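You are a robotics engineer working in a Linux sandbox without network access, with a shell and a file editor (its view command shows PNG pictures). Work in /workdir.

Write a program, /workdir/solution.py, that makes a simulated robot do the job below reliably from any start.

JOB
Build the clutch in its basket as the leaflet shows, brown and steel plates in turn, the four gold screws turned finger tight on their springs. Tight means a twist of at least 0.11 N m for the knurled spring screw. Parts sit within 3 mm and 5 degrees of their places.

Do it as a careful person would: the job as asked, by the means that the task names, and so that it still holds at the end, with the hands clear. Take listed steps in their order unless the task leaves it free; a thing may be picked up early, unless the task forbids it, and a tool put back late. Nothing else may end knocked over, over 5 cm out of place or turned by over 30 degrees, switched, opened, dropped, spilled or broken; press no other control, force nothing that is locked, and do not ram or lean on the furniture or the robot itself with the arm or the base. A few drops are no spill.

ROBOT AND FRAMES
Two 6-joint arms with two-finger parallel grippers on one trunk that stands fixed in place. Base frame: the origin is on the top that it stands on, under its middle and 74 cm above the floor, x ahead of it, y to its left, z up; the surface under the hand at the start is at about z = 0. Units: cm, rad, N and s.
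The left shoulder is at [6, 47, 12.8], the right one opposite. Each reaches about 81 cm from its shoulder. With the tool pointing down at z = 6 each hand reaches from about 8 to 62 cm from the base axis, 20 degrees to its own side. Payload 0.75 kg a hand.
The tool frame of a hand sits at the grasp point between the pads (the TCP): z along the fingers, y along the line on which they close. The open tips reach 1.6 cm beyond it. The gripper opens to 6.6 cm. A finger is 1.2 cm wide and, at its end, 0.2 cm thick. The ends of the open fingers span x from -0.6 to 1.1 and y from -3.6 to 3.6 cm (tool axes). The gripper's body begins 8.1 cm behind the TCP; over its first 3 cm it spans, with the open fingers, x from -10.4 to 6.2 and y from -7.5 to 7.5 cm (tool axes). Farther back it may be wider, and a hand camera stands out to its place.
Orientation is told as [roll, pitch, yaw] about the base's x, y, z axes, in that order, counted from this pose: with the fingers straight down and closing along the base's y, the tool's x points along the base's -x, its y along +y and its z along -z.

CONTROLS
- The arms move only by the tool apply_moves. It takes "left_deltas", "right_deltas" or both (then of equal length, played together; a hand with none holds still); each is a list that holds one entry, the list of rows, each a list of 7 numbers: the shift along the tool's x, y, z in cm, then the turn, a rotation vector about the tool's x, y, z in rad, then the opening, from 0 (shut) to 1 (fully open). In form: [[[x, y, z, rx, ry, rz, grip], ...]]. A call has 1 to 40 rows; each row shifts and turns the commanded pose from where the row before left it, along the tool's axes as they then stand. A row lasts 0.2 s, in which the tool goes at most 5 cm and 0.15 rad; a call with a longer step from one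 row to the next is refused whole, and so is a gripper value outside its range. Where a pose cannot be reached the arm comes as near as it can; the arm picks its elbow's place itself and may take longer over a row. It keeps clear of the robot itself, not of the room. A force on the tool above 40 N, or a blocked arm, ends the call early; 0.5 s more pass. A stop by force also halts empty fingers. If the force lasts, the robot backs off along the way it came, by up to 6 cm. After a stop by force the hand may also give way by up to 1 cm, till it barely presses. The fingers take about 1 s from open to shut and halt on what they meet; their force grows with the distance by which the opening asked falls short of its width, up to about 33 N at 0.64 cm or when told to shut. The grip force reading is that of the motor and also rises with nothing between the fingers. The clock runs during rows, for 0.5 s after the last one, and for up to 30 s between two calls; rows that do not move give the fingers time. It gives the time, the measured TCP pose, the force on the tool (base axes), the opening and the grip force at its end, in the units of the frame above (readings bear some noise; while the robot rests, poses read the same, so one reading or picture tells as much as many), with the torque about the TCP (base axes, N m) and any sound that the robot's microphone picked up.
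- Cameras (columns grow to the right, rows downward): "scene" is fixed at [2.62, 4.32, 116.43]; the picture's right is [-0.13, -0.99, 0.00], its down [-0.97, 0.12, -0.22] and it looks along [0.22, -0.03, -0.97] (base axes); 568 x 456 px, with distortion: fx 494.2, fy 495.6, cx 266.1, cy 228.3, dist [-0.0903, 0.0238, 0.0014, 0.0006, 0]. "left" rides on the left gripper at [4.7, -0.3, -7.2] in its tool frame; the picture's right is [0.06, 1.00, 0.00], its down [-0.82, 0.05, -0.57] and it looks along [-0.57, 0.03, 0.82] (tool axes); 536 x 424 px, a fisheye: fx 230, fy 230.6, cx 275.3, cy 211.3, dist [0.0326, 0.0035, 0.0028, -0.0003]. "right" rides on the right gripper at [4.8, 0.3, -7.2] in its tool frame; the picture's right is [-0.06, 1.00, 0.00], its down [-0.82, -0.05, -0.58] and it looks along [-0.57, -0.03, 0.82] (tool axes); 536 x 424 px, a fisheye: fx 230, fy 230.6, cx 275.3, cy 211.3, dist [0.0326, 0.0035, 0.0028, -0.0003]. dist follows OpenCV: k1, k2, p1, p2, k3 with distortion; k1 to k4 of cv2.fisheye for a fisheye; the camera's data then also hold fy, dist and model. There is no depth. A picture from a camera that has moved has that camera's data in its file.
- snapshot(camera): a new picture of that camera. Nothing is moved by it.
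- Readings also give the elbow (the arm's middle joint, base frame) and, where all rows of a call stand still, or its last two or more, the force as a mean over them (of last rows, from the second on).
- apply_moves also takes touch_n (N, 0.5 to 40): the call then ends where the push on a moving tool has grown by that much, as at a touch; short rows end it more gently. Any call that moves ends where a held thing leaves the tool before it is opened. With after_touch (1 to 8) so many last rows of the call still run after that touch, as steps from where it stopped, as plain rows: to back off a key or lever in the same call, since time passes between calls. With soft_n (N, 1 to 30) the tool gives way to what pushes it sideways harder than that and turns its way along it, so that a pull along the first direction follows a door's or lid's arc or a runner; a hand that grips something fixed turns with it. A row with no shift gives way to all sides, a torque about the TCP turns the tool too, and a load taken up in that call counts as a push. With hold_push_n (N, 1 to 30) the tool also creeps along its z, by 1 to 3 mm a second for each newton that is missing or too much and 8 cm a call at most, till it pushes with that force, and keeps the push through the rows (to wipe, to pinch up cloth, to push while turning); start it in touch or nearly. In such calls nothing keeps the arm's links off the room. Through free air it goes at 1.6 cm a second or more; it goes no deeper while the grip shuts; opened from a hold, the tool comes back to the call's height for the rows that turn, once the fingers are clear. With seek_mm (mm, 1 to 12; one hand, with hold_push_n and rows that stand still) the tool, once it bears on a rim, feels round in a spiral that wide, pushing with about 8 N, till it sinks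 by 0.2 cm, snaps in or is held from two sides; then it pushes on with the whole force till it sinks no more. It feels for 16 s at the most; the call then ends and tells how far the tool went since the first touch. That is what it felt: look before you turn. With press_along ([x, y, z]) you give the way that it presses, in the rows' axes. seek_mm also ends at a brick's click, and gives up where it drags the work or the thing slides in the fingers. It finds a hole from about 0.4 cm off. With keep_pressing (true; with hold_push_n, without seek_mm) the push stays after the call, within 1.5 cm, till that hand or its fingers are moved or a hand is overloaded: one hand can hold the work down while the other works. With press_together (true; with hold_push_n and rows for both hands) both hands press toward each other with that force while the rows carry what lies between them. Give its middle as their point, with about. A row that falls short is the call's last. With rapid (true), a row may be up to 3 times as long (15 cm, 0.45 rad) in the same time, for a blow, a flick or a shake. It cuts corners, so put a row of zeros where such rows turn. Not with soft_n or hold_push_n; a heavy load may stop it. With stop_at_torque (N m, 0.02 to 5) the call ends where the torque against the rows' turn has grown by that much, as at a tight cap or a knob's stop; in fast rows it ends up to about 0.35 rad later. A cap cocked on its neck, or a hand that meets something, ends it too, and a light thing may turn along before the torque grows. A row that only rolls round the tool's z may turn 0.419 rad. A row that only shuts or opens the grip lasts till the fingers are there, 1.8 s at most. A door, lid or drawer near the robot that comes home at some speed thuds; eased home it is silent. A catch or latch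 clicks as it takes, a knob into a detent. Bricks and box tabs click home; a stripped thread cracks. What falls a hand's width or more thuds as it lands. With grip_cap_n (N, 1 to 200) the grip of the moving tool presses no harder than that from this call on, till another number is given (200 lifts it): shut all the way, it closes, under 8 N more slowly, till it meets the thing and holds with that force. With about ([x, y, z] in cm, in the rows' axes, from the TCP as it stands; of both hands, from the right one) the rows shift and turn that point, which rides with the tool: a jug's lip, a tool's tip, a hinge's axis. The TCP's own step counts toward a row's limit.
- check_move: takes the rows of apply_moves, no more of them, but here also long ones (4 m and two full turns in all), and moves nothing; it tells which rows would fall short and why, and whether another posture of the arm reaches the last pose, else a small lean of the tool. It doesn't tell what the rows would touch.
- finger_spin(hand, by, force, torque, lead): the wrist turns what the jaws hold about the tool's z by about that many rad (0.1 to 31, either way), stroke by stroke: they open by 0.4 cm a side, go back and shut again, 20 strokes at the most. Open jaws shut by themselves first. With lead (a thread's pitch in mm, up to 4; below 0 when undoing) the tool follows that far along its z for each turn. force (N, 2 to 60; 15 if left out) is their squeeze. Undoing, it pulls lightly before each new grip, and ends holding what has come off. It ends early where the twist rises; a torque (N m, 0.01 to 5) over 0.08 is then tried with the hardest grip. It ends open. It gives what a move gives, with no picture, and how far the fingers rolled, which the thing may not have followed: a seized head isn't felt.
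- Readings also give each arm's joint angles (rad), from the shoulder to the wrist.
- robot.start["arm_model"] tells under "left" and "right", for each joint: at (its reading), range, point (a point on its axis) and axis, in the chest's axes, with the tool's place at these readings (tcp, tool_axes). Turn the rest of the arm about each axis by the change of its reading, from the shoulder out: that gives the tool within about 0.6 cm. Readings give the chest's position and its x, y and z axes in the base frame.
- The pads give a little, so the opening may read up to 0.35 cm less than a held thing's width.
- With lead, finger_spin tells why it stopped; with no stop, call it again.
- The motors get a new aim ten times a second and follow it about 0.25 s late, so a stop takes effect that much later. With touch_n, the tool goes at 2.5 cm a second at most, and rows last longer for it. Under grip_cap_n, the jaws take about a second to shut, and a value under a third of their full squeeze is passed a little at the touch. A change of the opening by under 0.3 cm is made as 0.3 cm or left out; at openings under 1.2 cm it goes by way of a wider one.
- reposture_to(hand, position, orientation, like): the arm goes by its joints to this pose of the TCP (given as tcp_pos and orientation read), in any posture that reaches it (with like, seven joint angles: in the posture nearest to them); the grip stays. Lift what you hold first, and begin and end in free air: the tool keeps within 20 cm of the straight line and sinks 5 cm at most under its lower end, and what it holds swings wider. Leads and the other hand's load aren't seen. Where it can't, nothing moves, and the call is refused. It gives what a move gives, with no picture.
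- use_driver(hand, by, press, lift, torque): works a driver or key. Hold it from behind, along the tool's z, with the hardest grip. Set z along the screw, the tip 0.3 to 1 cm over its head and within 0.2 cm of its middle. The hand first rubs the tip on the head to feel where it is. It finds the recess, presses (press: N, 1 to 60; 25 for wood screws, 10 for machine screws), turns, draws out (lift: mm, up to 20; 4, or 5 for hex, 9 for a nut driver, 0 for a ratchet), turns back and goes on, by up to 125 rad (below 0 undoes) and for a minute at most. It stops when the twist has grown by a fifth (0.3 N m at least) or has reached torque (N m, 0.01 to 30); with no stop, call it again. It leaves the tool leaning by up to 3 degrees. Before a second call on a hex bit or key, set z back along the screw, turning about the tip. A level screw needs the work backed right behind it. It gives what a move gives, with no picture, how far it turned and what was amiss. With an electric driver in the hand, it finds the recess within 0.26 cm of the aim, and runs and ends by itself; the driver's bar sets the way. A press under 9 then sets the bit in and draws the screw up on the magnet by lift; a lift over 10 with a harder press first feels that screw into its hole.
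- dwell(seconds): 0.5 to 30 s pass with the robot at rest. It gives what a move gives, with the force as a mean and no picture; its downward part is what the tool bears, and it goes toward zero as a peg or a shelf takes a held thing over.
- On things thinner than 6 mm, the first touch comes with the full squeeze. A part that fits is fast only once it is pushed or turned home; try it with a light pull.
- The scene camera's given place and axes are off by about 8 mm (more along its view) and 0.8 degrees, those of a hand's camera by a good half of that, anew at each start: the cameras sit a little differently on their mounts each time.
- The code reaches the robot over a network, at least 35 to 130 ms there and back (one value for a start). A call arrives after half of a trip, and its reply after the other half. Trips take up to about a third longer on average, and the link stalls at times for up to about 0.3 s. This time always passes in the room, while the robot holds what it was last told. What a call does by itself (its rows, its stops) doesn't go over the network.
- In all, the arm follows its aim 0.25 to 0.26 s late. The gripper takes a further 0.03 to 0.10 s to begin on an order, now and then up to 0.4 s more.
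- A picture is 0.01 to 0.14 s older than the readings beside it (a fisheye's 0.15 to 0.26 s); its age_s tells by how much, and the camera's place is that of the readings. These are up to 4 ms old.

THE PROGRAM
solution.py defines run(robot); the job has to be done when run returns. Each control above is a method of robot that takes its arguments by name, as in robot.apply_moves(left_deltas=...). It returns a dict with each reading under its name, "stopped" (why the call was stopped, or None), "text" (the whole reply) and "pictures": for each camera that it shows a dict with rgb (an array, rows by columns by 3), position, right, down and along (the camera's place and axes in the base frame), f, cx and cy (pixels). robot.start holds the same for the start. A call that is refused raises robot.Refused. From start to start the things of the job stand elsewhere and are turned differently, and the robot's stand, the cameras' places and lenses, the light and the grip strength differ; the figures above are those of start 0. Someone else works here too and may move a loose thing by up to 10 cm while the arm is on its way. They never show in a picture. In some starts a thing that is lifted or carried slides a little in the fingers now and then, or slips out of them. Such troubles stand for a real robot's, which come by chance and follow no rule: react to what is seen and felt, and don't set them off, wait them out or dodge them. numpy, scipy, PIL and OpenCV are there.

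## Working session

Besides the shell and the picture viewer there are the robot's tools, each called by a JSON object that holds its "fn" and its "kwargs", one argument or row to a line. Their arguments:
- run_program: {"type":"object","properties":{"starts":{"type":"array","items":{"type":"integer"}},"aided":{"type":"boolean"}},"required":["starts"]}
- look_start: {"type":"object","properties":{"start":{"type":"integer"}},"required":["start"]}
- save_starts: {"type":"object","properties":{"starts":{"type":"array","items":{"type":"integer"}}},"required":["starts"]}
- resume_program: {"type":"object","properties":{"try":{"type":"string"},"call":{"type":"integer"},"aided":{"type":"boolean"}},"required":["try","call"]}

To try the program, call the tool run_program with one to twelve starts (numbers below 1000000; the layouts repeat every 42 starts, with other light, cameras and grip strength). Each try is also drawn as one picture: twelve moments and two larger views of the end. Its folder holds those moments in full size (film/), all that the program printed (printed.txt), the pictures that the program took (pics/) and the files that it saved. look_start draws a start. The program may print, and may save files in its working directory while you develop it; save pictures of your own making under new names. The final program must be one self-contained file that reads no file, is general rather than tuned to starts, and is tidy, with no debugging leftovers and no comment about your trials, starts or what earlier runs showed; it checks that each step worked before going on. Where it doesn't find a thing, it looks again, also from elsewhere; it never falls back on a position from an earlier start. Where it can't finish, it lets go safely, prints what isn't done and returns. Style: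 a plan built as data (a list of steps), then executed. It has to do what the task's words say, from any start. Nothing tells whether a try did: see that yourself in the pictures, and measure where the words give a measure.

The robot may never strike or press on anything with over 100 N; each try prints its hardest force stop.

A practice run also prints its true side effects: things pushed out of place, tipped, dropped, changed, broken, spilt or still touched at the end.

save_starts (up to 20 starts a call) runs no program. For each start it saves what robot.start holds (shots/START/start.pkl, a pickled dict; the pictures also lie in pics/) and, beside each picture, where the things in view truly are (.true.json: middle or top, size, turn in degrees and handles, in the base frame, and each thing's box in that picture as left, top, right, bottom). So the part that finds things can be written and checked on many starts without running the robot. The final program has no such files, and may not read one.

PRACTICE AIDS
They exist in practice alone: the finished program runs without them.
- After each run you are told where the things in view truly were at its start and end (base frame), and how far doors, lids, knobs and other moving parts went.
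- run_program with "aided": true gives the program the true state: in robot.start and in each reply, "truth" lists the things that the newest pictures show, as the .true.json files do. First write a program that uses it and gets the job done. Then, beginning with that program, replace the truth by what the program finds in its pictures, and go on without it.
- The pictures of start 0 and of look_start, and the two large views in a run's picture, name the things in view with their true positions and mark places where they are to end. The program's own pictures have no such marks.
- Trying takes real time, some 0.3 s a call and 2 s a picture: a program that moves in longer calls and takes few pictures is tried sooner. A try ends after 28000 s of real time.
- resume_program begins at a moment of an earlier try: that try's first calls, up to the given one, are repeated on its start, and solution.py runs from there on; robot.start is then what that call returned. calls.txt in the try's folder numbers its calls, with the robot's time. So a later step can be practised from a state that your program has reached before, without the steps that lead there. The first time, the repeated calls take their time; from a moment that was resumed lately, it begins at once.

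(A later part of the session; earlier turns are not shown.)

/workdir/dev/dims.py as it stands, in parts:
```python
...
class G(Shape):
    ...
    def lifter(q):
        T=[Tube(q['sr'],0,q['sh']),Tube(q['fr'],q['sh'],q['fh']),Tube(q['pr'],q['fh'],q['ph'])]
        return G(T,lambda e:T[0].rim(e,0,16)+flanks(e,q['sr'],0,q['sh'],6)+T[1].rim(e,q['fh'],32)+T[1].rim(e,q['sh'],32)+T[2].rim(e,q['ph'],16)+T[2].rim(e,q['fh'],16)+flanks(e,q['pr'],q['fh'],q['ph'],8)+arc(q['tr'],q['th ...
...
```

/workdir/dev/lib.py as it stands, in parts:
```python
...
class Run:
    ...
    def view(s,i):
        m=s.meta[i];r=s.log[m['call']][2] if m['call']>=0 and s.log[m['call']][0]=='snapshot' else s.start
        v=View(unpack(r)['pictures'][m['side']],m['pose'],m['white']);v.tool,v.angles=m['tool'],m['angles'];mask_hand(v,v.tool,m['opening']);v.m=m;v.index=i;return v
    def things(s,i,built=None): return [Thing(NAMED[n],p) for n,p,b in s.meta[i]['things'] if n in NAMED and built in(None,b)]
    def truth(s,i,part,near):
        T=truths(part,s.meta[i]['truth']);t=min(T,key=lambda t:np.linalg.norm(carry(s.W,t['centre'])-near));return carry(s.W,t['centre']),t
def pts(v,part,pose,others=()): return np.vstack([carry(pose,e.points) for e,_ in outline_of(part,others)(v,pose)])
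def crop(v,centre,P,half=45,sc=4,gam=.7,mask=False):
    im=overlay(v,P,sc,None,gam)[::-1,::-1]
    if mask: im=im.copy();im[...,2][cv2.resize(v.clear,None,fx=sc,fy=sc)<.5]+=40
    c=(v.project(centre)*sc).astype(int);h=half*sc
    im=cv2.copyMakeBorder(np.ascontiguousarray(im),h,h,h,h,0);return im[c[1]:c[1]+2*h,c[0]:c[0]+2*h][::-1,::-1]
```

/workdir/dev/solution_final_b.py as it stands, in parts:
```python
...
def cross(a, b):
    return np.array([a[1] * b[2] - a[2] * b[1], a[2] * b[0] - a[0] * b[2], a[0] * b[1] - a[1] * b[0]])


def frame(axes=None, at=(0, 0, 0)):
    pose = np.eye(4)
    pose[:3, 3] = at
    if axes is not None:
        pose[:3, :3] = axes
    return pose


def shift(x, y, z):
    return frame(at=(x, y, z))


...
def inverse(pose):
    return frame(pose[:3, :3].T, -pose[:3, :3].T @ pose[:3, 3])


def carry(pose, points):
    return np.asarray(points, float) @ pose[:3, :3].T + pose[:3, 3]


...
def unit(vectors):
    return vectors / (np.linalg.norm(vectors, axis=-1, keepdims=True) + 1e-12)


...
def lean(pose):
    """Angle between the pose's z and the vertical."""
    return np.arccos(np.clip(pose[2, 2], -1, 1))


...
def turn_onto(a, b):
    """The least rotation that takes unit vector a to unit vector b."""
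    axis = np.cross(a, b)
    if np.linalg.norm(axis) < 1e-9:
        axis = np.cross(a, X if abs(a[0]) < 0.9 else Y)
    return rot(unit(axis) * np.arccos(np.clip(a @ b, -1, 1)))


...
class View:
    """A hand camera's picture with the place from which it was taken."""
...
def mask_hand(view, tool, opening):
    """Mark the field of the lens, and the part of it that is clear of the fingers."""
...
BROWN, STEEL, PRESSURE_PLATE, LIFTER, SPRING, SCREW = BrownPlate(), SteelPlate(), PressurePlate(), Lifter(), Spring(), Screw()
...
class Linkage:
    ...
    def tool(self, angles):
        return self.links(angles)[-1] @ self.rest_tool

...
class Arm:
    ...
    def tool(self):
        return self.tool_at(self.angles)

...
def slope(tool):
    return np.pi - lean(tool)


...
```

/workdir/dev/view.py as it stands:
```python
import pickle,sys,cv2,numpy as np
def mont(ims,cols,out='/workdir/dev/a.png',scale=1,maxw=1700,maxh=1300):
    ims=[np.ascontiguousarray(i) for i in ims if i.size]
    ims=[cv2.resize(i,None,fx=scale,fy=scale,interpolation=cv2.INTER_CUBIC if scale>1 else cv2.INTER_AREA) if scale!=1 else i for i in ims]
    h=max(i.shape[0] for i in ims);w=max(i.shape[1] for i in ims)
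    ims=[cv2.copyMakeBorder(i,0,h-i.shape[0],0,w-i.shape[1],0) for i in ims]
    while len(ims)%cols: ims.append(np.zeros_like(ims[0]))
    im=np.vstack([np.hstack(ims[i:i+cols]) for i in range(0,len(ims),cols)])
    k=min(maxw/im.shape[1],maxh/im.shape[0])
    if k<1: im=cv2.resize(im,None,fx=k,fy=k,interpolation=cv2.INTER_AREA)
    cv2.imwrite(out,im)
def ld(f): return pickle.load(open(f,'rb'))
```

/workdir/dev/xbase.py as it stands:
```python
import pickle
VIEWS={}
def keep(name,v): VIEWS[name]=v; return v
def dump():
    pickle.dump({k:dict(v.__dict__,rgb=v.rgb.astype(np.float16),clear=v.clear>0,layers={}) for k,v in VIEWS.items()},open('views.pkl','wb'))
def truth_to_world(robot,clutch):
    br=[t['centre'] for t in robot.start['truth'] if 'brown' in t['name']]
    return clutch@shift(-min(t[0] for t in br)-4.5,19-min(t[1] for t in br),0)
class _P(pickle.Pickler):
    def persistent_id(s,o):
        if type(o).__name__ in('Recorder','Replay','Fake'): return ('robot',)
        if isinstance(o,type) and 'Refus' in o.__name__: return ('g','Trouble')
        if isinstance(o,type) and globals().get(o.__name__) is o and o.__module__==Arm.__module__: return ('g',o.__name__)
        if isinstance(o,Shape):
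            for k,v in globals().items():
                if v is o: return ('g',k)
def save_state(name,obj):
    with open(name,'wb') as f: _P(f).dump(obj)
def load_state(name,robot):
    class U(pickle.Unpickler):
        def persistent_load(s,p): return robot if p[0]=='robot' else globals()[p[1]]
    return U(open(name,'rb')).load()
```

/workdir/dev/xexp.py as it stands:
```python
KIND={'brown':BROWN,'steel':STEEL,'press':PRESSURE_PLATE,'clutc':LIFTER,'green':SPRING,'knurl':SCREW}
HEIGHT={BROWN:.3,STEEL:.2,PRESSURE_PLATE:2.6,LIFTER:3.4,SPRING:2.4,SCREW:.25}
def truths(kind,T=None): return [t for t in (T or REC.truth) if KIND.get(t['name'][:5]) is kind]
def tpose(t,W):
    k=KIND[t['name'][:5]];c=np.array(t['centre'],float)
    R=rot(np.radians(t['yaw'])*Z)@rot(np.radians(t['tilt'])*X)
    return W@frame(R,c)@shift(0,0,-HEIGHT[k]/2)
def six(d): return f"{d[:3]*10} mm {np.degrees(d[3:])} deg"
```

View /workdir/dev/a.png

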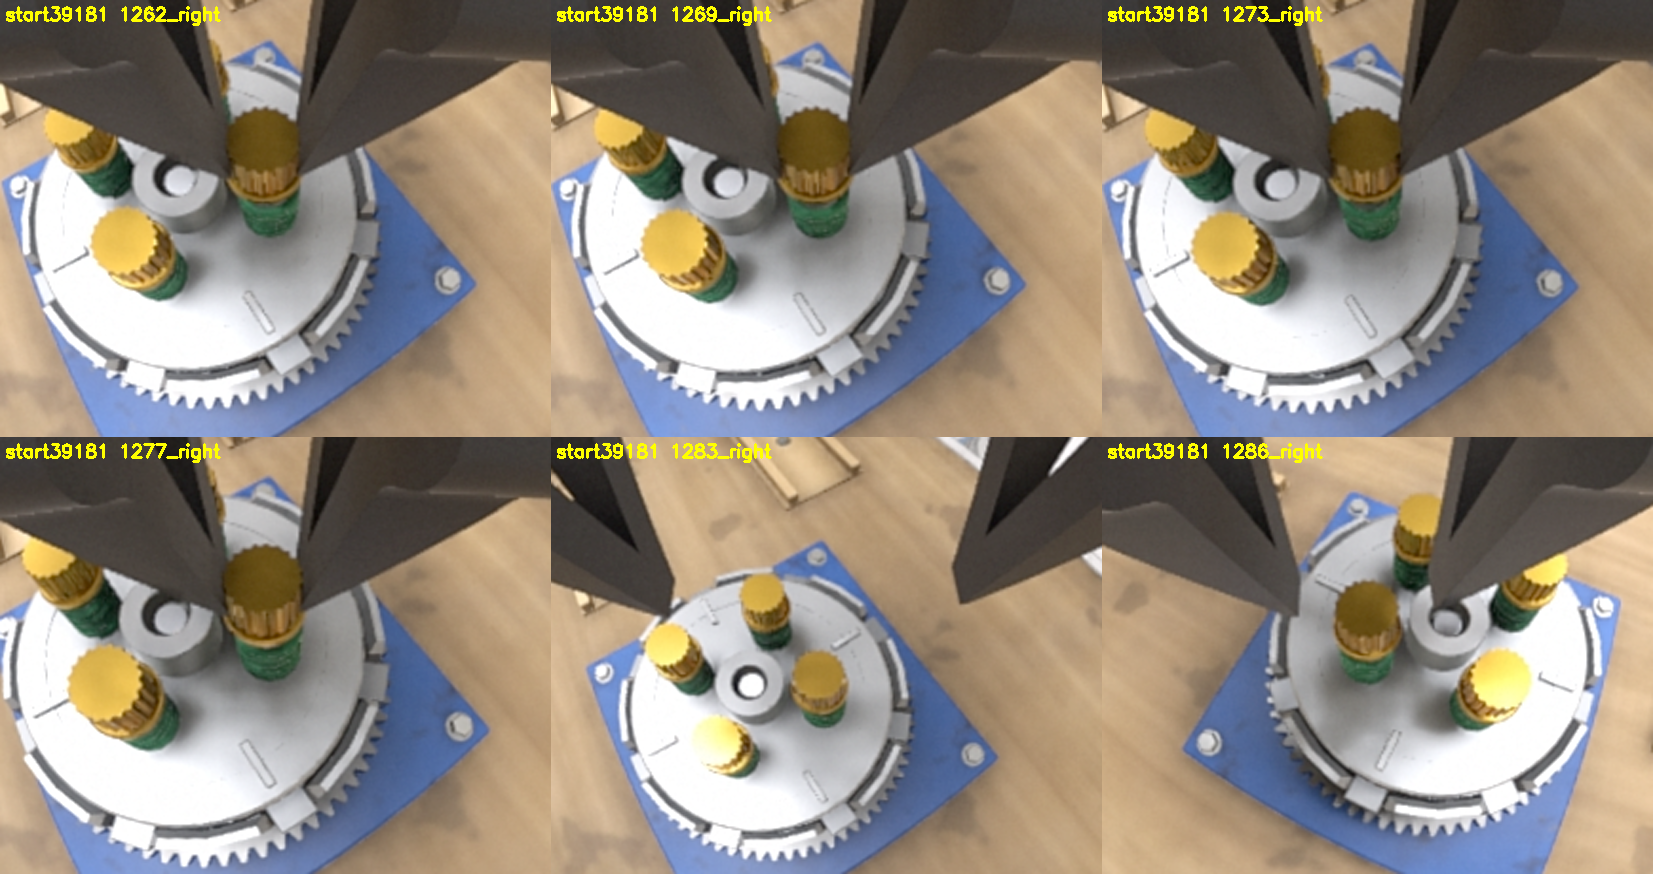

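```bash
cd /workdir/dev; cat > t49.py <<'E'
from lib import *
import sys
runs=sys.argv[1:]
ims=[]
for d in runs:
    R=Run(d)
    idx=[i for i,m in enumerate(R.meta) if m['load']=='lifter']
    for i in idx[:6]:
        v=R.view(i);m=v.m
        f=max(m['fits'],key=lambda f:f[3])
        nxt=R.meta[i+1]['held'] if i+1<len(R.meta) and R.meta[i+1]['load']=='lifter' and R.meta[i+1]['side']==m['side'] else inverse(v.tool)@f[2]
        pose=v.tool@nxt
        c=carry(pose,LIFTER.core)
        a=crop(v,c,np.zeros((0,3)),34,4,.8);b=crop(v,c,pts(v,LIFTER,pose),34,4,.8)
        im=np.vstack([a,b]).copy()
        try:
            t=R.truth(i,LIFTER,c)[1];tt=t['tilt']
        except Exception: tt=None
        cv2.putText(im,f'{d[:3]}{d[9:]} {i} t{tt}/{np.degrees(lean(pose)):.0f} s{slope(v.tool):.2f}',(2,14),0,.45,(0,255,255),1)
        ims.append(im)
    while len(ims)%6: ims.append(np.zeros_like(ims[0]))
cv2.imwrite('a.png',np.vstack([np.hstack(ims[k:k+6]) for k in range(0,len(ims),6)]))
E
python t49.py 049_start34400 046_start5009
```

```text
(no output)
```

View /workdir/dev/a.png

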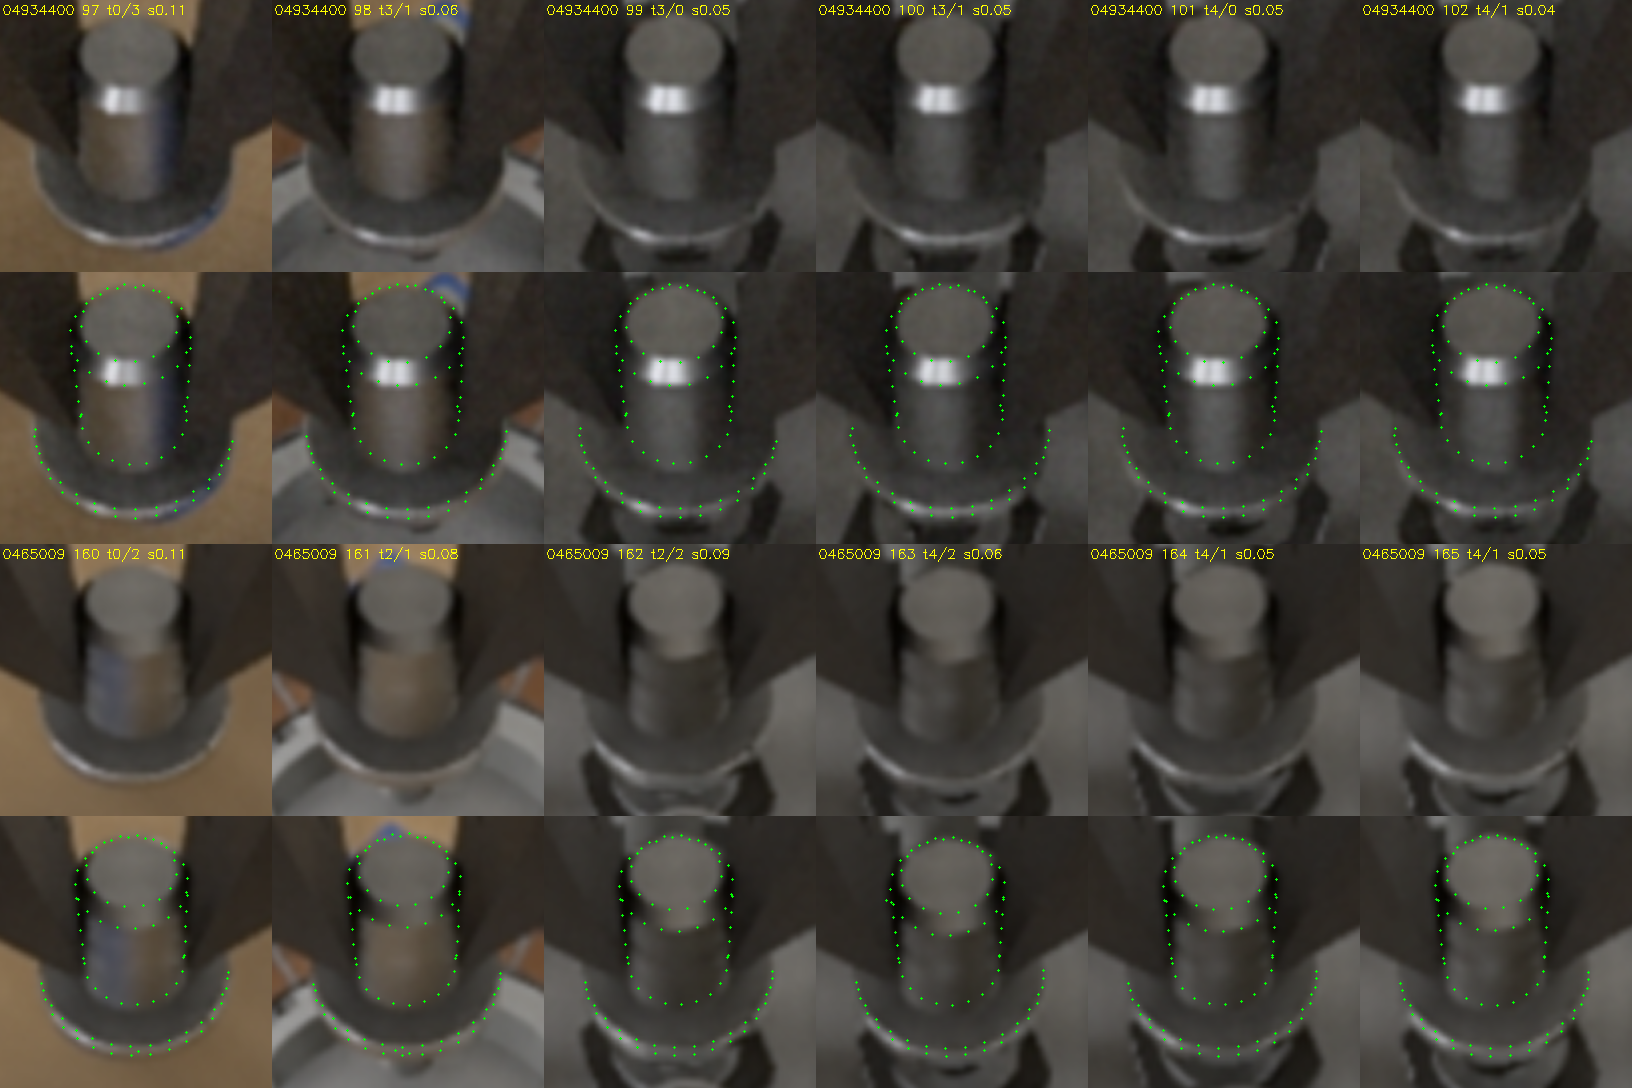

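```bash
cd /workdir/dev; cat xexp.py xbase.py | head -80; cat > t50.py <<'E'
from lib import *
import os
from truth import things
for s in range(0,42,3):
    print(s,[(t['centre'],t.get('size'),t.get('tilt'),t.get('yaw')) for t in things(s) if 'lifter' in t['name']])
print([os.path.basename(os.path.dirname(p)) for p in sorted(glob.glob('/workdir/runs/*/rec.pkl')) if os.path.exists(os.path.dirname(p)+'/meta.pkl')])
E
python t50.py; cat ../src/25_clutch.py | head -60
```

```text
KIND={'brown':BROWN,'steel':STEEL,'press':PRESSURE_PLATE,'clutc':LIFTER,'green':SPRING,'knurl':SCREW}
HEIGHT={BROWN:.3,STEEL:.2,PRESSURE_PLATE:2.6,LIFTER:3.4,SPRING:2.4,SCREW:.25}
def truths(kind,T=None): return [t for t in (T or REC.truth) if KIND.get(t['name'][:5]) is kind]
def tpose(t,W):
    k=KIND[t['name'][:5]];c=np.array(t['centre'],float)
    R=rot(np.radians(t['yaw'])*Z)@rot(np.radians(t['tilt'])*X)
    return W@frame(R,c)@shift(0,0,-HEIGHT[k]/2)
def six(d): return f"{d[:3]*10} mm {np.degrees(d[3:])} deg"
import pickle
VIEWS={}
def keep(name,v): VIEWS[name]=v; return v
def dump():
    pickle.dump({k:dict(v.__dict__,rgb=v.rgb.astype(np.float16),clear=v.clear>0,layers={}) for k,v in VIEWS.items()},open('views.pkl','wb'))
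def truth_to_world(robot,clutch):
    br=[t['centre'] for t in robot.start['truth'] if 'brown' in t['name']]
    return clutch@shift(-min(t[0] for t in br)-4.5,19-min(t[1] for t in br),0)
class _P(pickle.Pickler):
    def persistent_id(s,o):
        if type(o).__name__ in('Recorder','Replay','Fake'): return ('robot',)
        if isinstance(o,type) and 'Refus' in o.__name__: return ('g','Trouble')
        if isinstance(o,type) and globals().get(o.__name__) is o and o.__module__==Arm.__module__: return ('g',o.__name__)
        if isinstance(o,Shape):
            for k,v in globals().items():
                if v is o: return ('g',k)
def save_state(name,obj):
    with open(name,'wb') as f: _P(f).dump(obj)
def load_state(name,robot):
    class U(pickle.Unpickler):
        def persistent_load(s,p): return robot if p[0]=='robot' else globals()[p[1]]
    return U(open(name,'rb')).load()
0 [([48.3, -44.7, 1.7], [2.2, 2.2, 3.4], 0, -32.0)]
3 [([14.6, -9.7, 1.7], [2.2, 2.2, 3.4], 0, -78.0)]
6 [([38.6, -37.9, 1.7], [2.2, 2.2, 3.4], 0, -4.0)]
9 [([38.8, -27.5, 1.7], [2.2, 2.2, 3.4], 0, -122.0)]
12 [([39.9, -29.4, 1.7], [2.2, 2.2, 3.4], 0, 80.0)]
15 [([35.1, -13.6, 1.7], [2.2, 2.2, 3.4], 0, 8.0)]
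18 [([37.4, -27.5, 1.7], [2.2, 2.2, 3.4], 0, -12.0)]
21 [([41.0, 4.2, 1.7], [2.2, 2.2, 3.4], 0, -47.0)]
24 [([40.4, -15.0, 1.7], [2.2, 2.2, 3.4], 0, 54.0)]
27 [([38.1, 6.0, 1.7], [2.2, 2.2, 3.4], 0, -52.0)]
30 [([53.0, -28.3, 1.0], [2.2, 2.2, 3.4], 107, -147.0)]
33 [([37.0, -42.9, 1.7], [2.2, 2.2, 3.4], 0, 79.0)]
36 [([45.9, -1.5, 1.7], [2.2, 2.2, 3.4], 0, -131.0)]
39 [([17.9, 7.0, 1.7], [2.2, 2.2, 3.4], 0, 179.0)]
['020_start0', '021_start0', '022_start0', '023_start0', '025_start0', '025_start33', '025_start7', '027_start10', '027_start19', '027_start29', '027_start30', '027_start35', '027_start6', '030_start11', '030_start13', '030_start16', '030_start18', '030_start3', '030_start8', '031_start12', '031_start2', '031_start20', '031_start5', '033_start13', '033_start18', '033_start3', '034_start24', '034_start25', '034_start26', '034_start27', '034_start28', '034_start31', '035_start32', '035_start34', '035_start36', '035_start38', '035_start39', '035_start41', '036_start166', '036_start221', '036_start301', '036_start462', '036_start579', '036_start733', '037_start1224', '037_start1331', '037_start1589', '037_start1740', '037_start808', '037_start996', '038_start2100', '038_start2143', '038_start2186', '038_start2273', '038_start2316', '038_start2359', '040_start174571', '040_start45', '040_start60', '040_start61', '040_start70', '040_start81', '043_start308488', '043_start68310', '044_start5001', '044_start5002', '044_start5004', '044_start5009', '044_start5011', '044_start5017', '045_start5002', '046_start5001', '046_start5004', '046_start5009', '046_start5011', '046_start5017', '046_start5019', '047_start29404', '047_start29703', '047_start30002', '047_start30299', '047_start30598', '047_start30893', '048_start31188', '048_start31483', '048_start31778', '048_start32077',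 '048_start32372', '048_start32668', '049_start32964', '049_start33260', '049_start33557', '049_start33810', '049_start34105', '049_start34400', '051_start35290', '052_start35290', '052_start5009']
# ---------------------------------------------------------------- the clutch and what stands round it

TABLE = (0, -64), (74, 64)
POST_TOP, POST_RADIUS = 9.05, 0.56
BASE_HALF, BASE_TOP, BASKET_TOP, HUB_TOP, HUB_FLANGE, SHAFT_TOP = 8.48, 1.2, 6.8, 6.3, 4.7, 5.67


class Clutch(Shape):
    """The empty basket and hub on their blue base; the origin is on the table under the middle."""
    CELL, HALF = 0.05, 9.0
    solids = (
        Block((0, 0, BASE_TOP / 2), (BASE_HALF, BASE_HALF, BASE_TOP / 2)), Lugs(10.95, 0, 1.75, 9.9, folds=4, phase=np.pi / 4),
        Tube(7.1, 0, 2.6), Tube(6.07, 0, 4.2), Tube(5.38, 0, HUB_FLANGE), Tube(1.3, 0, 5.27), Tube(0.88, 0, SHAFT_TOP),
        Lugs(6.07, 0, BASKET_TOP, 5.6, folds=8, phase=np.pi / 8, half=1.55),
        Tube(3.73, 0, HUB_TOP, 3.34), Lugs(4.06, 0, HUB_TOP, 3.4, folds=6, half=1.34),
        *(Tube(POST_RADIUS, 0, POST_TOP, centre=post) for post in POSTS))
    base = line((BASE_HALF, -BASE_HALF, BASE_TOP), (BASE_HALF, BASE_HALF, BASE_TOP), 24, 0.03).around(4)
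    holes = arc(0.285, POST_TOP, 12, centre=POSTS[0]).around(4)
    details = joined([
        arc(0.604, 1.36, 10, centre=(7.38, 7.38)).around(4),
        arc(0.55, 8.96, 14, centre=POSTS[0]).around(4),
        line((6.011, 0.985, BASKET_TOP), (5.624, 2.329, BASKET_TOP), 4).mirrored().around(8),
        arc(3.34, HUB_TOP, 40),
        arc(3.73, HUB_TOP, 3, 0.12).around(6, np.pi / 6),
        line((4.058, 0, HUB_TOP), (3.846, 1.334, HUB_TOP), 3, 0.2).mirrored().around(6),
        arc(5.38, HUB_FLANGE, 40),
        arc(0.883, SHAFT_TOP, 14),
        line((1.39, 0, 5.27), (0.695, 1.204, 5.27), 3, 0.2).around(6)])
    bare_metal = (arc(3.55, HUB_TOP, 40) + arc(5.85, BASKET_TOP, 3, 0.14).around(8, np.pi / 8) + arc(4.8, HUB_FLANGE, 40)).points

    def __init__(self):
        super().__init__()
        ticks = np.arange(-self.HALF, self.HALF + self.CELL / 2, self.CELL)
        tops = [solid.high * (solid.distance(lattice(ticks, ticks, [solid.high - 0.1])[:, :, 0]) < 0) for solid in self.solids]
        self.relief = ndimage.grey_erosion(np.max(tops, 0), size=3)

    def inside(self, points):
        cells = np.clip(np.rint((points[..., :2] + self.HALF) / self.CELL).astype(int), 0, len(self.relief) - 1)
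        return points[..., 2] < self.relief[cells[..., 0], cells[..., 1]] - 0.02

    def edges(self, eye):
        sides = joined([flanks(eye, POST_RADIUS, 6.0, 8.6, 5, centre) for centre in POSTS])
        return [(self.base, blue_inside), (self.holes, darker_inside), (self.details + sides, None)]


class Rest(Shape):
    """Two wooden rails on a board, on which a plate is laid out."""
    rails = [Block((x, 0, 0.65), (0.39, 6.42, 0.65)) for x in (-2.72, 2.72)]
    solids = (*rails, Block((0, 0, 0.15), (3.3, 6.42, 0.15)), Tube(0.6, 0, 0.85))
    colours, border, turns, reaches, least_support, most = (light_wood,), 1.0, np.arange(36) * np.pi / 36, (4, 3, 2), 0.55, 5

    def footprint(self, points):
        return np.minimum(*(rail.distance(points + rail.centre[2] * Z) for rail in self.rails))

    def edges(self, eye):
        return [(joined([rail.top(0.6) for rail in self.rails]), None)]


class Rack(Shape):
    """A wooden bar with five holes."""
```

```bash
cd /workdir/dev; cat > t51.py <<'E'
from lib import *
import os
D=[]
for p in sorted(glob.glob('/workdir/runs/0[345]*/rec.pkl')):
    d=os.path.basename(os.path.dirname(p))
    if not os.path.exists(os.path.dirname(p)+'/meta.pkl'): continue
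    try:
        meta=ld(os.path.dirname(p)+'/meta.pkl')
        idx=[i for i,m in enumerate(meta) if any(f[0]=='lifter' for f in m.get('fits',[]))]
        if not idx: continue
        R=Run(d)
    except Exception as e: print(d,e);continue
    for i in idx:
        m=R.meta[i]
        try: v=R.view(i)
        except Exception as e: print(d,i,e);continue
        r=R.log[m['call']][2]
        fits=[f for f in m['fits'] if f[0]=='lifter'];f=max(fits,key=lambda f:f[3])
        n=R.meta[i+1] if i+1<len(R.meta) else None
        held=m['load']=='lifter'
        pose=v.tool@n['held'] if held and n and n['load']=='lifter' and n['side']==m['side'] else f[2]
        try: t=R.truth(i,LIFTER,carry(pose,LIFTER.core))
        except Exception: t=None
        D.append(dict(run=d,i=i,held=held,pic=r['pictures'][m['side']],m={k:m[k] for k in m if k not in('truth','fits')},pose=pose,sup=f[3],truth=t,W=R.W,nf=len(fits),
                      truths=m['truth']))
    print(d,len(idx),end='; ',flush=True)
pickle.dump(D,open('/tmp/lifter.pkl','wb'));print(len(D))
E
python t51.py 2>&1 | tail -5
```

```text
030_start13 16; 030_start16 19; 030_start18 11; 030_start3 9; 030_start8 19; 034_start24 17; 034_start25 7; 034_start26 20; 034_start27 7; 034_start28 14; 034_start31 19; 035_start32 16; 035_start34 11; 035_start36 15; 035_start38 6; 035_start39 10; 035_start41 8; 036_start166 6; 036_start221 14; 036_start301 6; 036_start462 7; 036_start579 14; 036_start733 8; 037_start1224 14; 037_start1331 12; 037_start1589 13; 037_start1740 39; 037_start808 19; 037_start996 13; 038_start2100 11; 038_start2143 7; 038_start2186 14; 038_start2273 11; 038_start2316 6; 038_start2359 6; 040_start174571 7; 040_start45 8; 040_start60 7; 040_start61 8; 040_start70 11; 040_start81 7; 043_start308488 9; 043_start68310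 6; 046_start5001 7; 046_start5004 9; 046_start5009 13; 046_start5011 6; 046_start5017 7; 046_start5019 9; 047_start29404 17; 047_start29703 10; 047_start30002 11; 047_start30299 7; 047_start30598 11; 047_start30893 6; 048_start31188 10; 048_start31483 8; 048_start31778 13; 048_start32077 7; 048_start32372 11; 048_start32668 9; 049_start32964 10; 049_start33260 9; 049_start33557 9; 049_start33810 7; 049_start34105 6; 049_start34400 17; 736
```

```bash
cd /workdir/dev; cat > lif.py <<'E'
from lib import *
D=ld('/tmp/lifter.pkl')
def mk(e):
    m=e['m'];p=dict(e['pic'],rgb=cv2.imdecode(e['pic']['rgb'],-1))
    v=View(p,m['pose'],m['white']);v.tool,v.angles=m['tool'],m['angles'];mask_hand(v,v.tool,m['opening']);v.opening=m['opening'];return v
def viewang(e): 
    return np.degrees(np.arccos(unit(e['m']['pose'][:3,3]-carry(e['pose'],LIFTER.core))@e['pose'][:3,2]))
def dist(e): return np.linalg.norm(e['m']['pose'][:3,3]-carry(e['pose'],LIFTER.core))
E
cat > t52.py <<'E'
from lif import *
S=[e for e in D if e['sup']>.6]
for h in (0,1): print(h,np.histogram([viewang(e) for e in S if e['held']==h],np.arange(0,181,15))[0])
C=sorted([e for e in S if 60<viewang(e)<125],key=lambda e:-e['sup']+dist(e)*.05)
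ims=[];seen=set()
for e in C:
    if (e['run'],e['held']) in seen: continue
    seen.add((e['run'],e['held']))
    v=mk(e);c=carry(e['pose'],1.7*Z)
    a=crop(v,c,np.zeros((0,3)),54,4,.7);b=crop(v,c,pts(v,LIFTER,e['pose']),54,4,.7)
    im=np.vstack([a,b]).copy();cv2.putText(im,f"{e['run']} {e['i']} {viewang(e):.0f} {dist(e):.1f}",(2,14),0,.45,(0,255,255),1);ims.append(im)
    if len(ims)==4: break
cv2.imwrite('a.png',np.hstack(ims))
E
python t52.py
```

```text
0 [  9 133  19   5   0   0   0   1   0   1   0   0]
1 [  1 309 234   4   3   1   2   2   0   0   2   0]
```

View /workdir/dev/a.png

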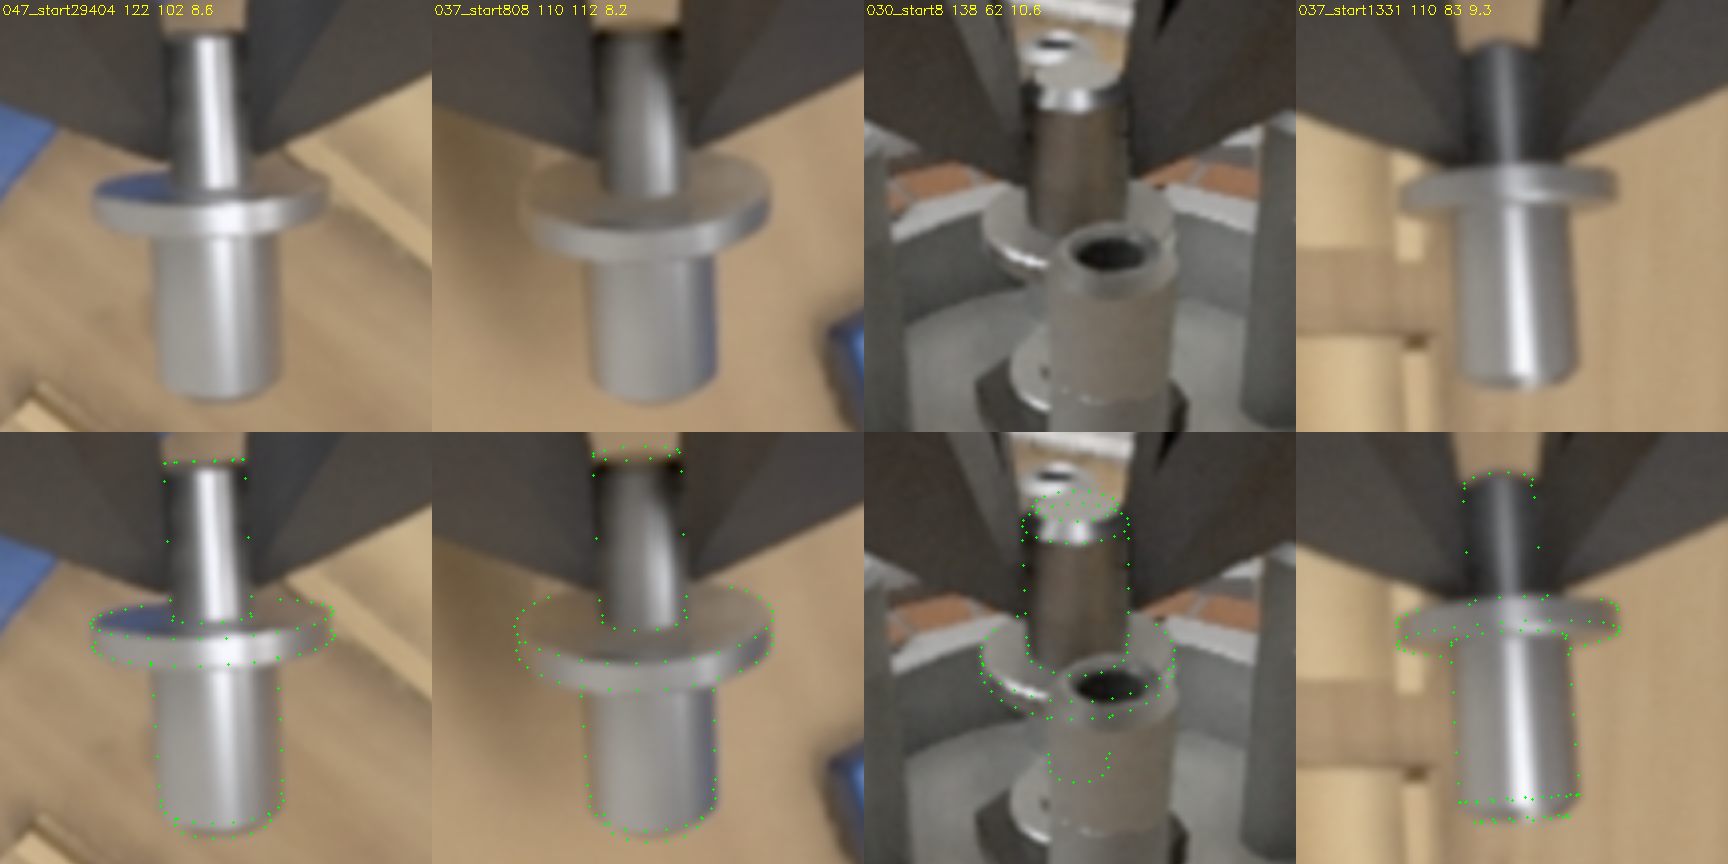

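```bash
cd /workdir/dev; cat > t53.py <<'E'
from lif import *
# per run: sequence of held views with estimated lean in the tool's x-z plane, tip offset to the clutch
from itertools import groupby
rows=[]
for run,g in groupby(D,key=lambda e:e['run']):
    g=list(g);H=[e for e in g if e['held']]
    out=[]
    for e in H:
        T=e['m']['tool'];x=unit(T[:3,0]*[1,1,0]);y=np.cross(Z,x);ax=e['pose'][:3,2]
        s=f"{np.degrees(ax@x):+.0f}/{e['truth'][1]['tilt'] if e['truth'] else -1}"
        if 'clutch' in e['m']:
            c=e['m']['clutch'];l=inverse(c)@e['pose'];z=l[2,3]
            p=carry(e['pose'],max(0,(5.67-z))*Z)-carry(c,5.67*Z)
            s+=f"[{p@x*10:+.1f},{p@y*10:+.1f},{z:.2f}]"
        out.append(s)
    print(run,' '.join(out[:1]+out[-3:]),len(out))
E
python t53.py
```

```text
030_start13 +4/1 +4/0[-2.3,+0.6,6.21] +0/4[-0.1,+0.2,6.17] -6/5[-0.7,-0.1,4.65] 14
030_start16 +2/0 -6/6[+3.8,+0.3,6.03] +4/0[-2.9,+0.1,6.21] -3/2[+0.0,-0.3,4.58] 17
030_start18 +2/1 +4/1[-1.2,+0.2,6.91] -0/4[+0.2,-0.3,6.15] -0/3[-0.9,-0.3,4.89] 9
030_start3 -1/1 +0/3[-0.5,+0.3,6.21] +1/3[-0.1,-0.3,6.25] +2/2[-1.9,+0.1,4.95] 7
030_start8 -50/63 -2/1[+1.3,-0.3,6.05] -0/1[+0.0,-0.1,6.22] +5/1[+0.0,+0.3,5.38] 16
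034_start24 +3/0 -0/5[+0.3,-0.6,6.15] +0/5[-0.5,-0.1,6.19] -2/5[-2.2,+0.6,4.60] 15
034_start25 +2/0 -0/4[+2.9,+0.4,5.77] +1/2[-0.1,+0.3,6.09] +1/2[-1.2,+0.3,5.18] 5
034_start26 -1/0 +0/1[+0.2,+0.6,6.15] +1/1[+0.0,-0.1,6.22] +3/2[-1.8,+0.0,5.11] 18
034_start27 -0/1 +1/3[-1.5,+0.6,6.29] +0/4[+0.2,-0.1,6.13] -2/2[+0.6,+0.0,5.19] 5
034_start28 +2/0 +1/2[-2.2,+0.2,6.37] -0/1[+1.5,+0.4,6.06] +0/1[-0.7,+0.7,4.95] 9
034_start31 -0/1 +1/4[-1.4,-0.8,6.38] -0/4[+0.3,-0.1,6.17] -4/4[-0.9,-0.0,4.59] 17
035_start32 +3/0 +0/1[+1.2,-0.4,6.23] +0/0[-0.9,+0.6,6.26] +1/2[-0.2,-0.4,5.08] 14
035_start34 +3/1 +2/2[-0.3,+0.1,6.08] -1/3[+0.2,-0.2,6.05] -1/2[-1.6,+0.5,4.54] 9
035_start36 +2/1 -9/13[+3.8,-0.4,6.27] +0/4[+0.3,+0.1,6.27] +3/2[-2.6,+0.5,4.53] 13
035_start38 +4/1 -3/4[+1.5,-1.4,11.37] -0/1[+0.4,+0.3,6.19] -2/2[-0.5,-0.1,5.10] 4
035_start39 -0/0 -1/1[-0.5,-0.4,6.12] -0/1[-0.5,+0.1,6.19] +0/0[-1.0,+0.1,5.06] 8
035_start41 -0/0 -0/2[-1.2,+0.3,6.36] -0/2[-0.1,-0.4,6.26] -1/1[+0.1,-0.1,5.01] 6
036_start166 +2/1 -0/3[+0.1,-1.9,11.22] +2/3[-0.3,+0.0,6.23] -2/1[-1.2,+0.5,4.49] 4
036_start221 +2/1 +1/0[-2.9,-1.1,6.19] +4/1[-0.5,-0.5,6.27] +0/0[+0.5,-0.0,4.81] 9
036_start301 +2/0 -0/3[+0.7,+0.7,11.18] +1/2[-0.3,+0.3,6.14] -1/1[-0.6,-0.4,4.61] 4
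036_start462 +2/0 -2/7[+1.3,+0.2,6.06] +0/4[-0.2,-0.3,6.07] -0/0[+0.0,-0.1,4.58] 5
036_start579 +2/1 -3/3[+1.8,+0.5,6.23] +4/1[-3.7,+0.3,6.23] -1/0[-0.3,-0.4,4.60] 9
036_start733 +55/108 +1/1[-0.3,+1.3,6.12] +1/1[-0.0,+0.3,6.14] +0/1[+0.5,+0.4,4.95] 5
037_start1224 -0/1 -6/6[+4.6,+0.9,6.05] +3/1[-2.6,-0.4,6.07] -3/2[-0.3,-0.4,4.68] 9
037_start1331 +55/107 -1/1[+0.2,-0.6,6.24] -0/1[-0.3,+0.1,6.12] -1/2[-0.5,+0.1,4.87] 7
037_start1589 +0/1 +0/0[+1.0,-0.2,6.80] -1/1[+0.1,-0.0,6.19] -3/2[+0.8,-0.0,5.08] 11
037_start1740 +2/1 -0/3[+0.9,-0.7,6.22] -1/2[-0.0,-0.1,6.11] +0/1[-0.3,-0.3,5.28] 37
037_start808 +54/107 -3/5[+1.2,+0.1,6.23] -1/2[+1.0,+1.2,6.34] -2/1[+0.6,-0.0,4.92] 11
037_start996 -55/108 +3/1[-2.1,+1.2,6.32] +1/2[+0.2,+0.4,6.26] +4/2[-1.1,+0.2,4.90] 9
038_start2100 +3/0 +4/1[-3.4,+0.5,6.12] +1/4[-0.2,-0.2,6.25] -3/7[-3.2,+0.2,4.61] 9
038_start2143 +2/1 +5/1[-3.1,-1.6,6.28] +0/5[+0.1,-0.1,6.21] -1/1[+0.7,+0.6,4.80] 5
038_start2186 +3/1 +2/3[-0.7,-0.2,6.25] +0/5[-0.3,-0.4,6.14] -2/4[-2.3,+0.8,4.50] 9
038_start2273 +4/0 -0/1[+0.0,-0.7,6.20] +4/1[-2.7,-1.5,6.08] +0/2[-2.5,+0.2,4.32] 9
038_start2316 +4/1 -0/4[+0.9,-0.8,11.00] -1/4[+0.3,+0.1,6.21] -2/1[-0.9,+0.2,4.48] 4
038_start2359 +0/1 +2/1[-1.7,+2.6,11.18] -0/2[+0.2,-0.3,6.23] -1/2[-2.9,+0.6,4.45] 4
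040_start174571 -1/1 +6/2[-3.6,+0.6,6.15] -1/5[-0.6,+0.1,6.22] -2/5[-2.5,+0.5,4.55] 5
040_start45 +2/0 -1/3[+1.7,+0.2,6.05] -0/2[-0.4,+0.3,6.22] -0/1[-3.0,-0.3,4.32] 6
040_start60 +1/0 -3/3[+1.4,+0.0,6.25] +1/1[+0.1,+0.4,6.10] +1/1[-0.2,+0.5,4.95] 5
040_start61 +3/0 +0/4[-0.7,+0.3,6.20] -1/4[+0.4,+0.1,6.17] -0/3[-2.8,+0.4,4.47] 6
040_start70 -1/1 -2/2[-0.6,-1.1,6.40] +3/2[-1.6,+0.5,6.11] -6/2[+2.3,+1.5,5.17] 9
040_start81 +2/1 +1/3[+0.8,+0.2,6.28] +2/3[-0.4,+0.1,6.20] -5/4[-0.9,-0.0,4.57] 5
043_start308488 +3/1 +1/2[-0.6,+0.0,6.24] +0/3[+0.2,+0.0,6.24] +0/3[-1.6,-0.9,4.55] 7
043_start68310 +3/0 +0/3[-0.6,-0.8,11.26] +1/3[-0.0,+0.4,6.22] -2/5[-2.3,-0.4,4.61] 4
046_start5001 -0/1 +0/2[+0.4,-0.5,6.13] +0/2[+0.3,-0.2,6.19] -1/2[-1.4,-0.1,4.82] 5
046_start5004 +3/0 -2/3[+2.5,+0.1,6.01] -1/2[-0.1,-0.2,6.07] -1/1[+0.7,-0.1,4.87] 7
046_start5009 +2/0 +1/3[-2.4,-0.0,6.92] -1/4[-0.2,-0.0,6.12] -3/2[-0.6,+0.3,4.67] 11
046_start5011 +1/1 -1/2[+1.2,-0.5,11.34] +0/1[+0.2,-0.3,6.19] +3/0[-1.9,+0.2,4.89] 4
046_start5017 +2/1 -1/3[+0.5,-0.1,6.25] -1/3[+0.2,+0.5,6.12] +2/1[-1.8,+0.3,4.96] 5
046_start5019 +0/1 +1/0[-0.6,-0.4,6.22] +1/1[+0.1,+0.3,6.24] -1/1[+0.1,-0.3,4.80] 7
047_start29404 +54/108 -0/4[+0.7,-0.2,6.16] -0/4[+0.2,-0.1,6.13] +1/0[-1.5,+0.4,4.41] 9
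047_start29703 +0/0 -1/4[-0.5,+1.2,5.94] -0/3[-0.3,-0.1,6.11] -1/4[-2.4,-0.1,4.57] 8
047_start30002 -0/1 -4/3[+1.9,+1.4,6.27] +2/1[+0.6,-0.4,6.07] +1/1[-1.6,-0.1,4.96] 9
047_start30299 +0/2 +0/0[-0.9,-0.5,6.25] -1/1[-0.0,-0.1,6.24] +6/0[-2.9,+0.5,4.86] 5
047_start30598 -0/1 +4/1[-3.0,+0.6,6.08] -5/5[+4.7,-0.3,5.78] -1/1[+0.5,-0.1,5.20] 9
047_start30893 +2/1 +0/2[-1.6,+1.1,11.28] -0/3[+0.2,+0.0,6.28] -3/3[-1.1,+0.4,4.53] 4
048_start31188 +3/0 +3/1[-1.4,+0.3,6.24] -0/3[-0.4,-0.4,6.13] -1/1[+0.1,+0.1,4.80] 5
048_start31483 -0/1 -2/3[+1.3,+0.0,6.06] -0/2[+0.1,+0.3,6.21] +3/2[-2.3,-0.4,4.89] 6
048_start31778 +5/0 +3/3[-1.3,+0.7,6.15] -0/5[-0.2,-0.3,6.10] -1/1[+0.1,-0.1,4.51] 10
048_start32077 -1/0 +1/1[-1.2,-2.3,6.52] +1/0[-0.3,-0.3,6.16] -1/1[+0.4,+0.2,5.04] 5
048_start32372 -0/1 -1/2[+1.8,-0.4,6.13] -2/2[-0.2,-1.3,5.90] -0/0[-0.1,-0.3,4.91] 9
048_start32668 +1/0 +2/3[-1.5,-0.4,6.30] +0/3[+0.4,-0.4,6.18] -2/4[-1.7,+0.2,4.87] 7
049_start32964 +5/2 -0/0[+0.6,+1.5,6.00] +0/1[+0.2,+0.1,6.28] +1/2[+0.0,-0.1,4.83] 5
049_start33260 +0/0 -1/2[+1.5,-0.8,6.14] -0/1[+0.3,+0.2,6.24] +0/1[-0.6,+0.0,4.87] 7
049_start33557 +2/2 +1/3[-0.4,+1.0,6.25] +1/3[+0.0,-0.0,6.19] -2/2[+0.3,+0.0,4.81] 7
049_start33810 +2/1 -2/3[+1.9,-0.5,6.20] -1/2[-0.3,-0.3,6.20] -0/1[-0.4,-0.2,4.93] 5
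049_start34105 -0/1 +3/0[-2.3,-0.3,11.19] +0/3[-0.4,+0.2,6.18] -1/4[-2.3,+0.2,4.63] 4
049_start34400 +3/0 +2/2[-0.6,+1.0,6.27] -0/2[+0.2,-0.2,6.14] +2/3[+0.4,+0.0,4.71] 15
```

```bash
cd /workdir/dev; cat > t54.py <<'E'
from lif import *
from itertools import groupby
# mean picture of the held lifter, warped into the lifter's own view (aligned on the tip circle and with the axis taken as upright)
F=[]
for run,g in groupby(D,key=lambda e:e['run']):
    H=[e for e in g if e['held']]
    e=H[0]
    if e['truth'] and e['truth'][1]['tilt']<=1: F.append(e)
print(len(F),np.round([viewang(e) for e in F]))
ims=[]
for e in F[:60:4]:
    v=mk(e);c=carry(e['pose'],2.2*Z)
    top=carry(e['pose'],3.42*Z);up=frame(turn_onto(e['pose'][:3,2],Z)@e['pose'][:3,:3],top)@shift(0,0,-3.42)
    a=crop(v,c,np.zeros((0,3)),34,5,.7);b=crop(v,c,[pts(v,LIFTER,up)],34,5,.7)
    im=b.copy();cv2.putText(im,f"{e['run']} {viewang(e):.0f}",(2,14),0,.45,(0,255,255),1);ims.append(im)
while len(ims)%5: ims.append(ims[0]*0)
cv2.imwrite('a.png',np.vstack([np.hstack(ims[k:k+5]) for k in range(0,len(ims),5)]))
E
python t54.py
```

```text
58 [26. 29. 28. 30. 29. 25. 33. 28. 19. 31. 35. 30. 29. 33. 30. 26. 29. 29. 31. 30. 33. 29. 42. 29. 29. 28. 29. 25. 31. 32. 31. 31. 29. 26. 21. 27. 28. 29. 32.
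 28. 32. 29. 28. 43. 33. 44. 30. 30. 30. 41. 28. 29. 43. 30. 40. 30. 34. 31.]
```

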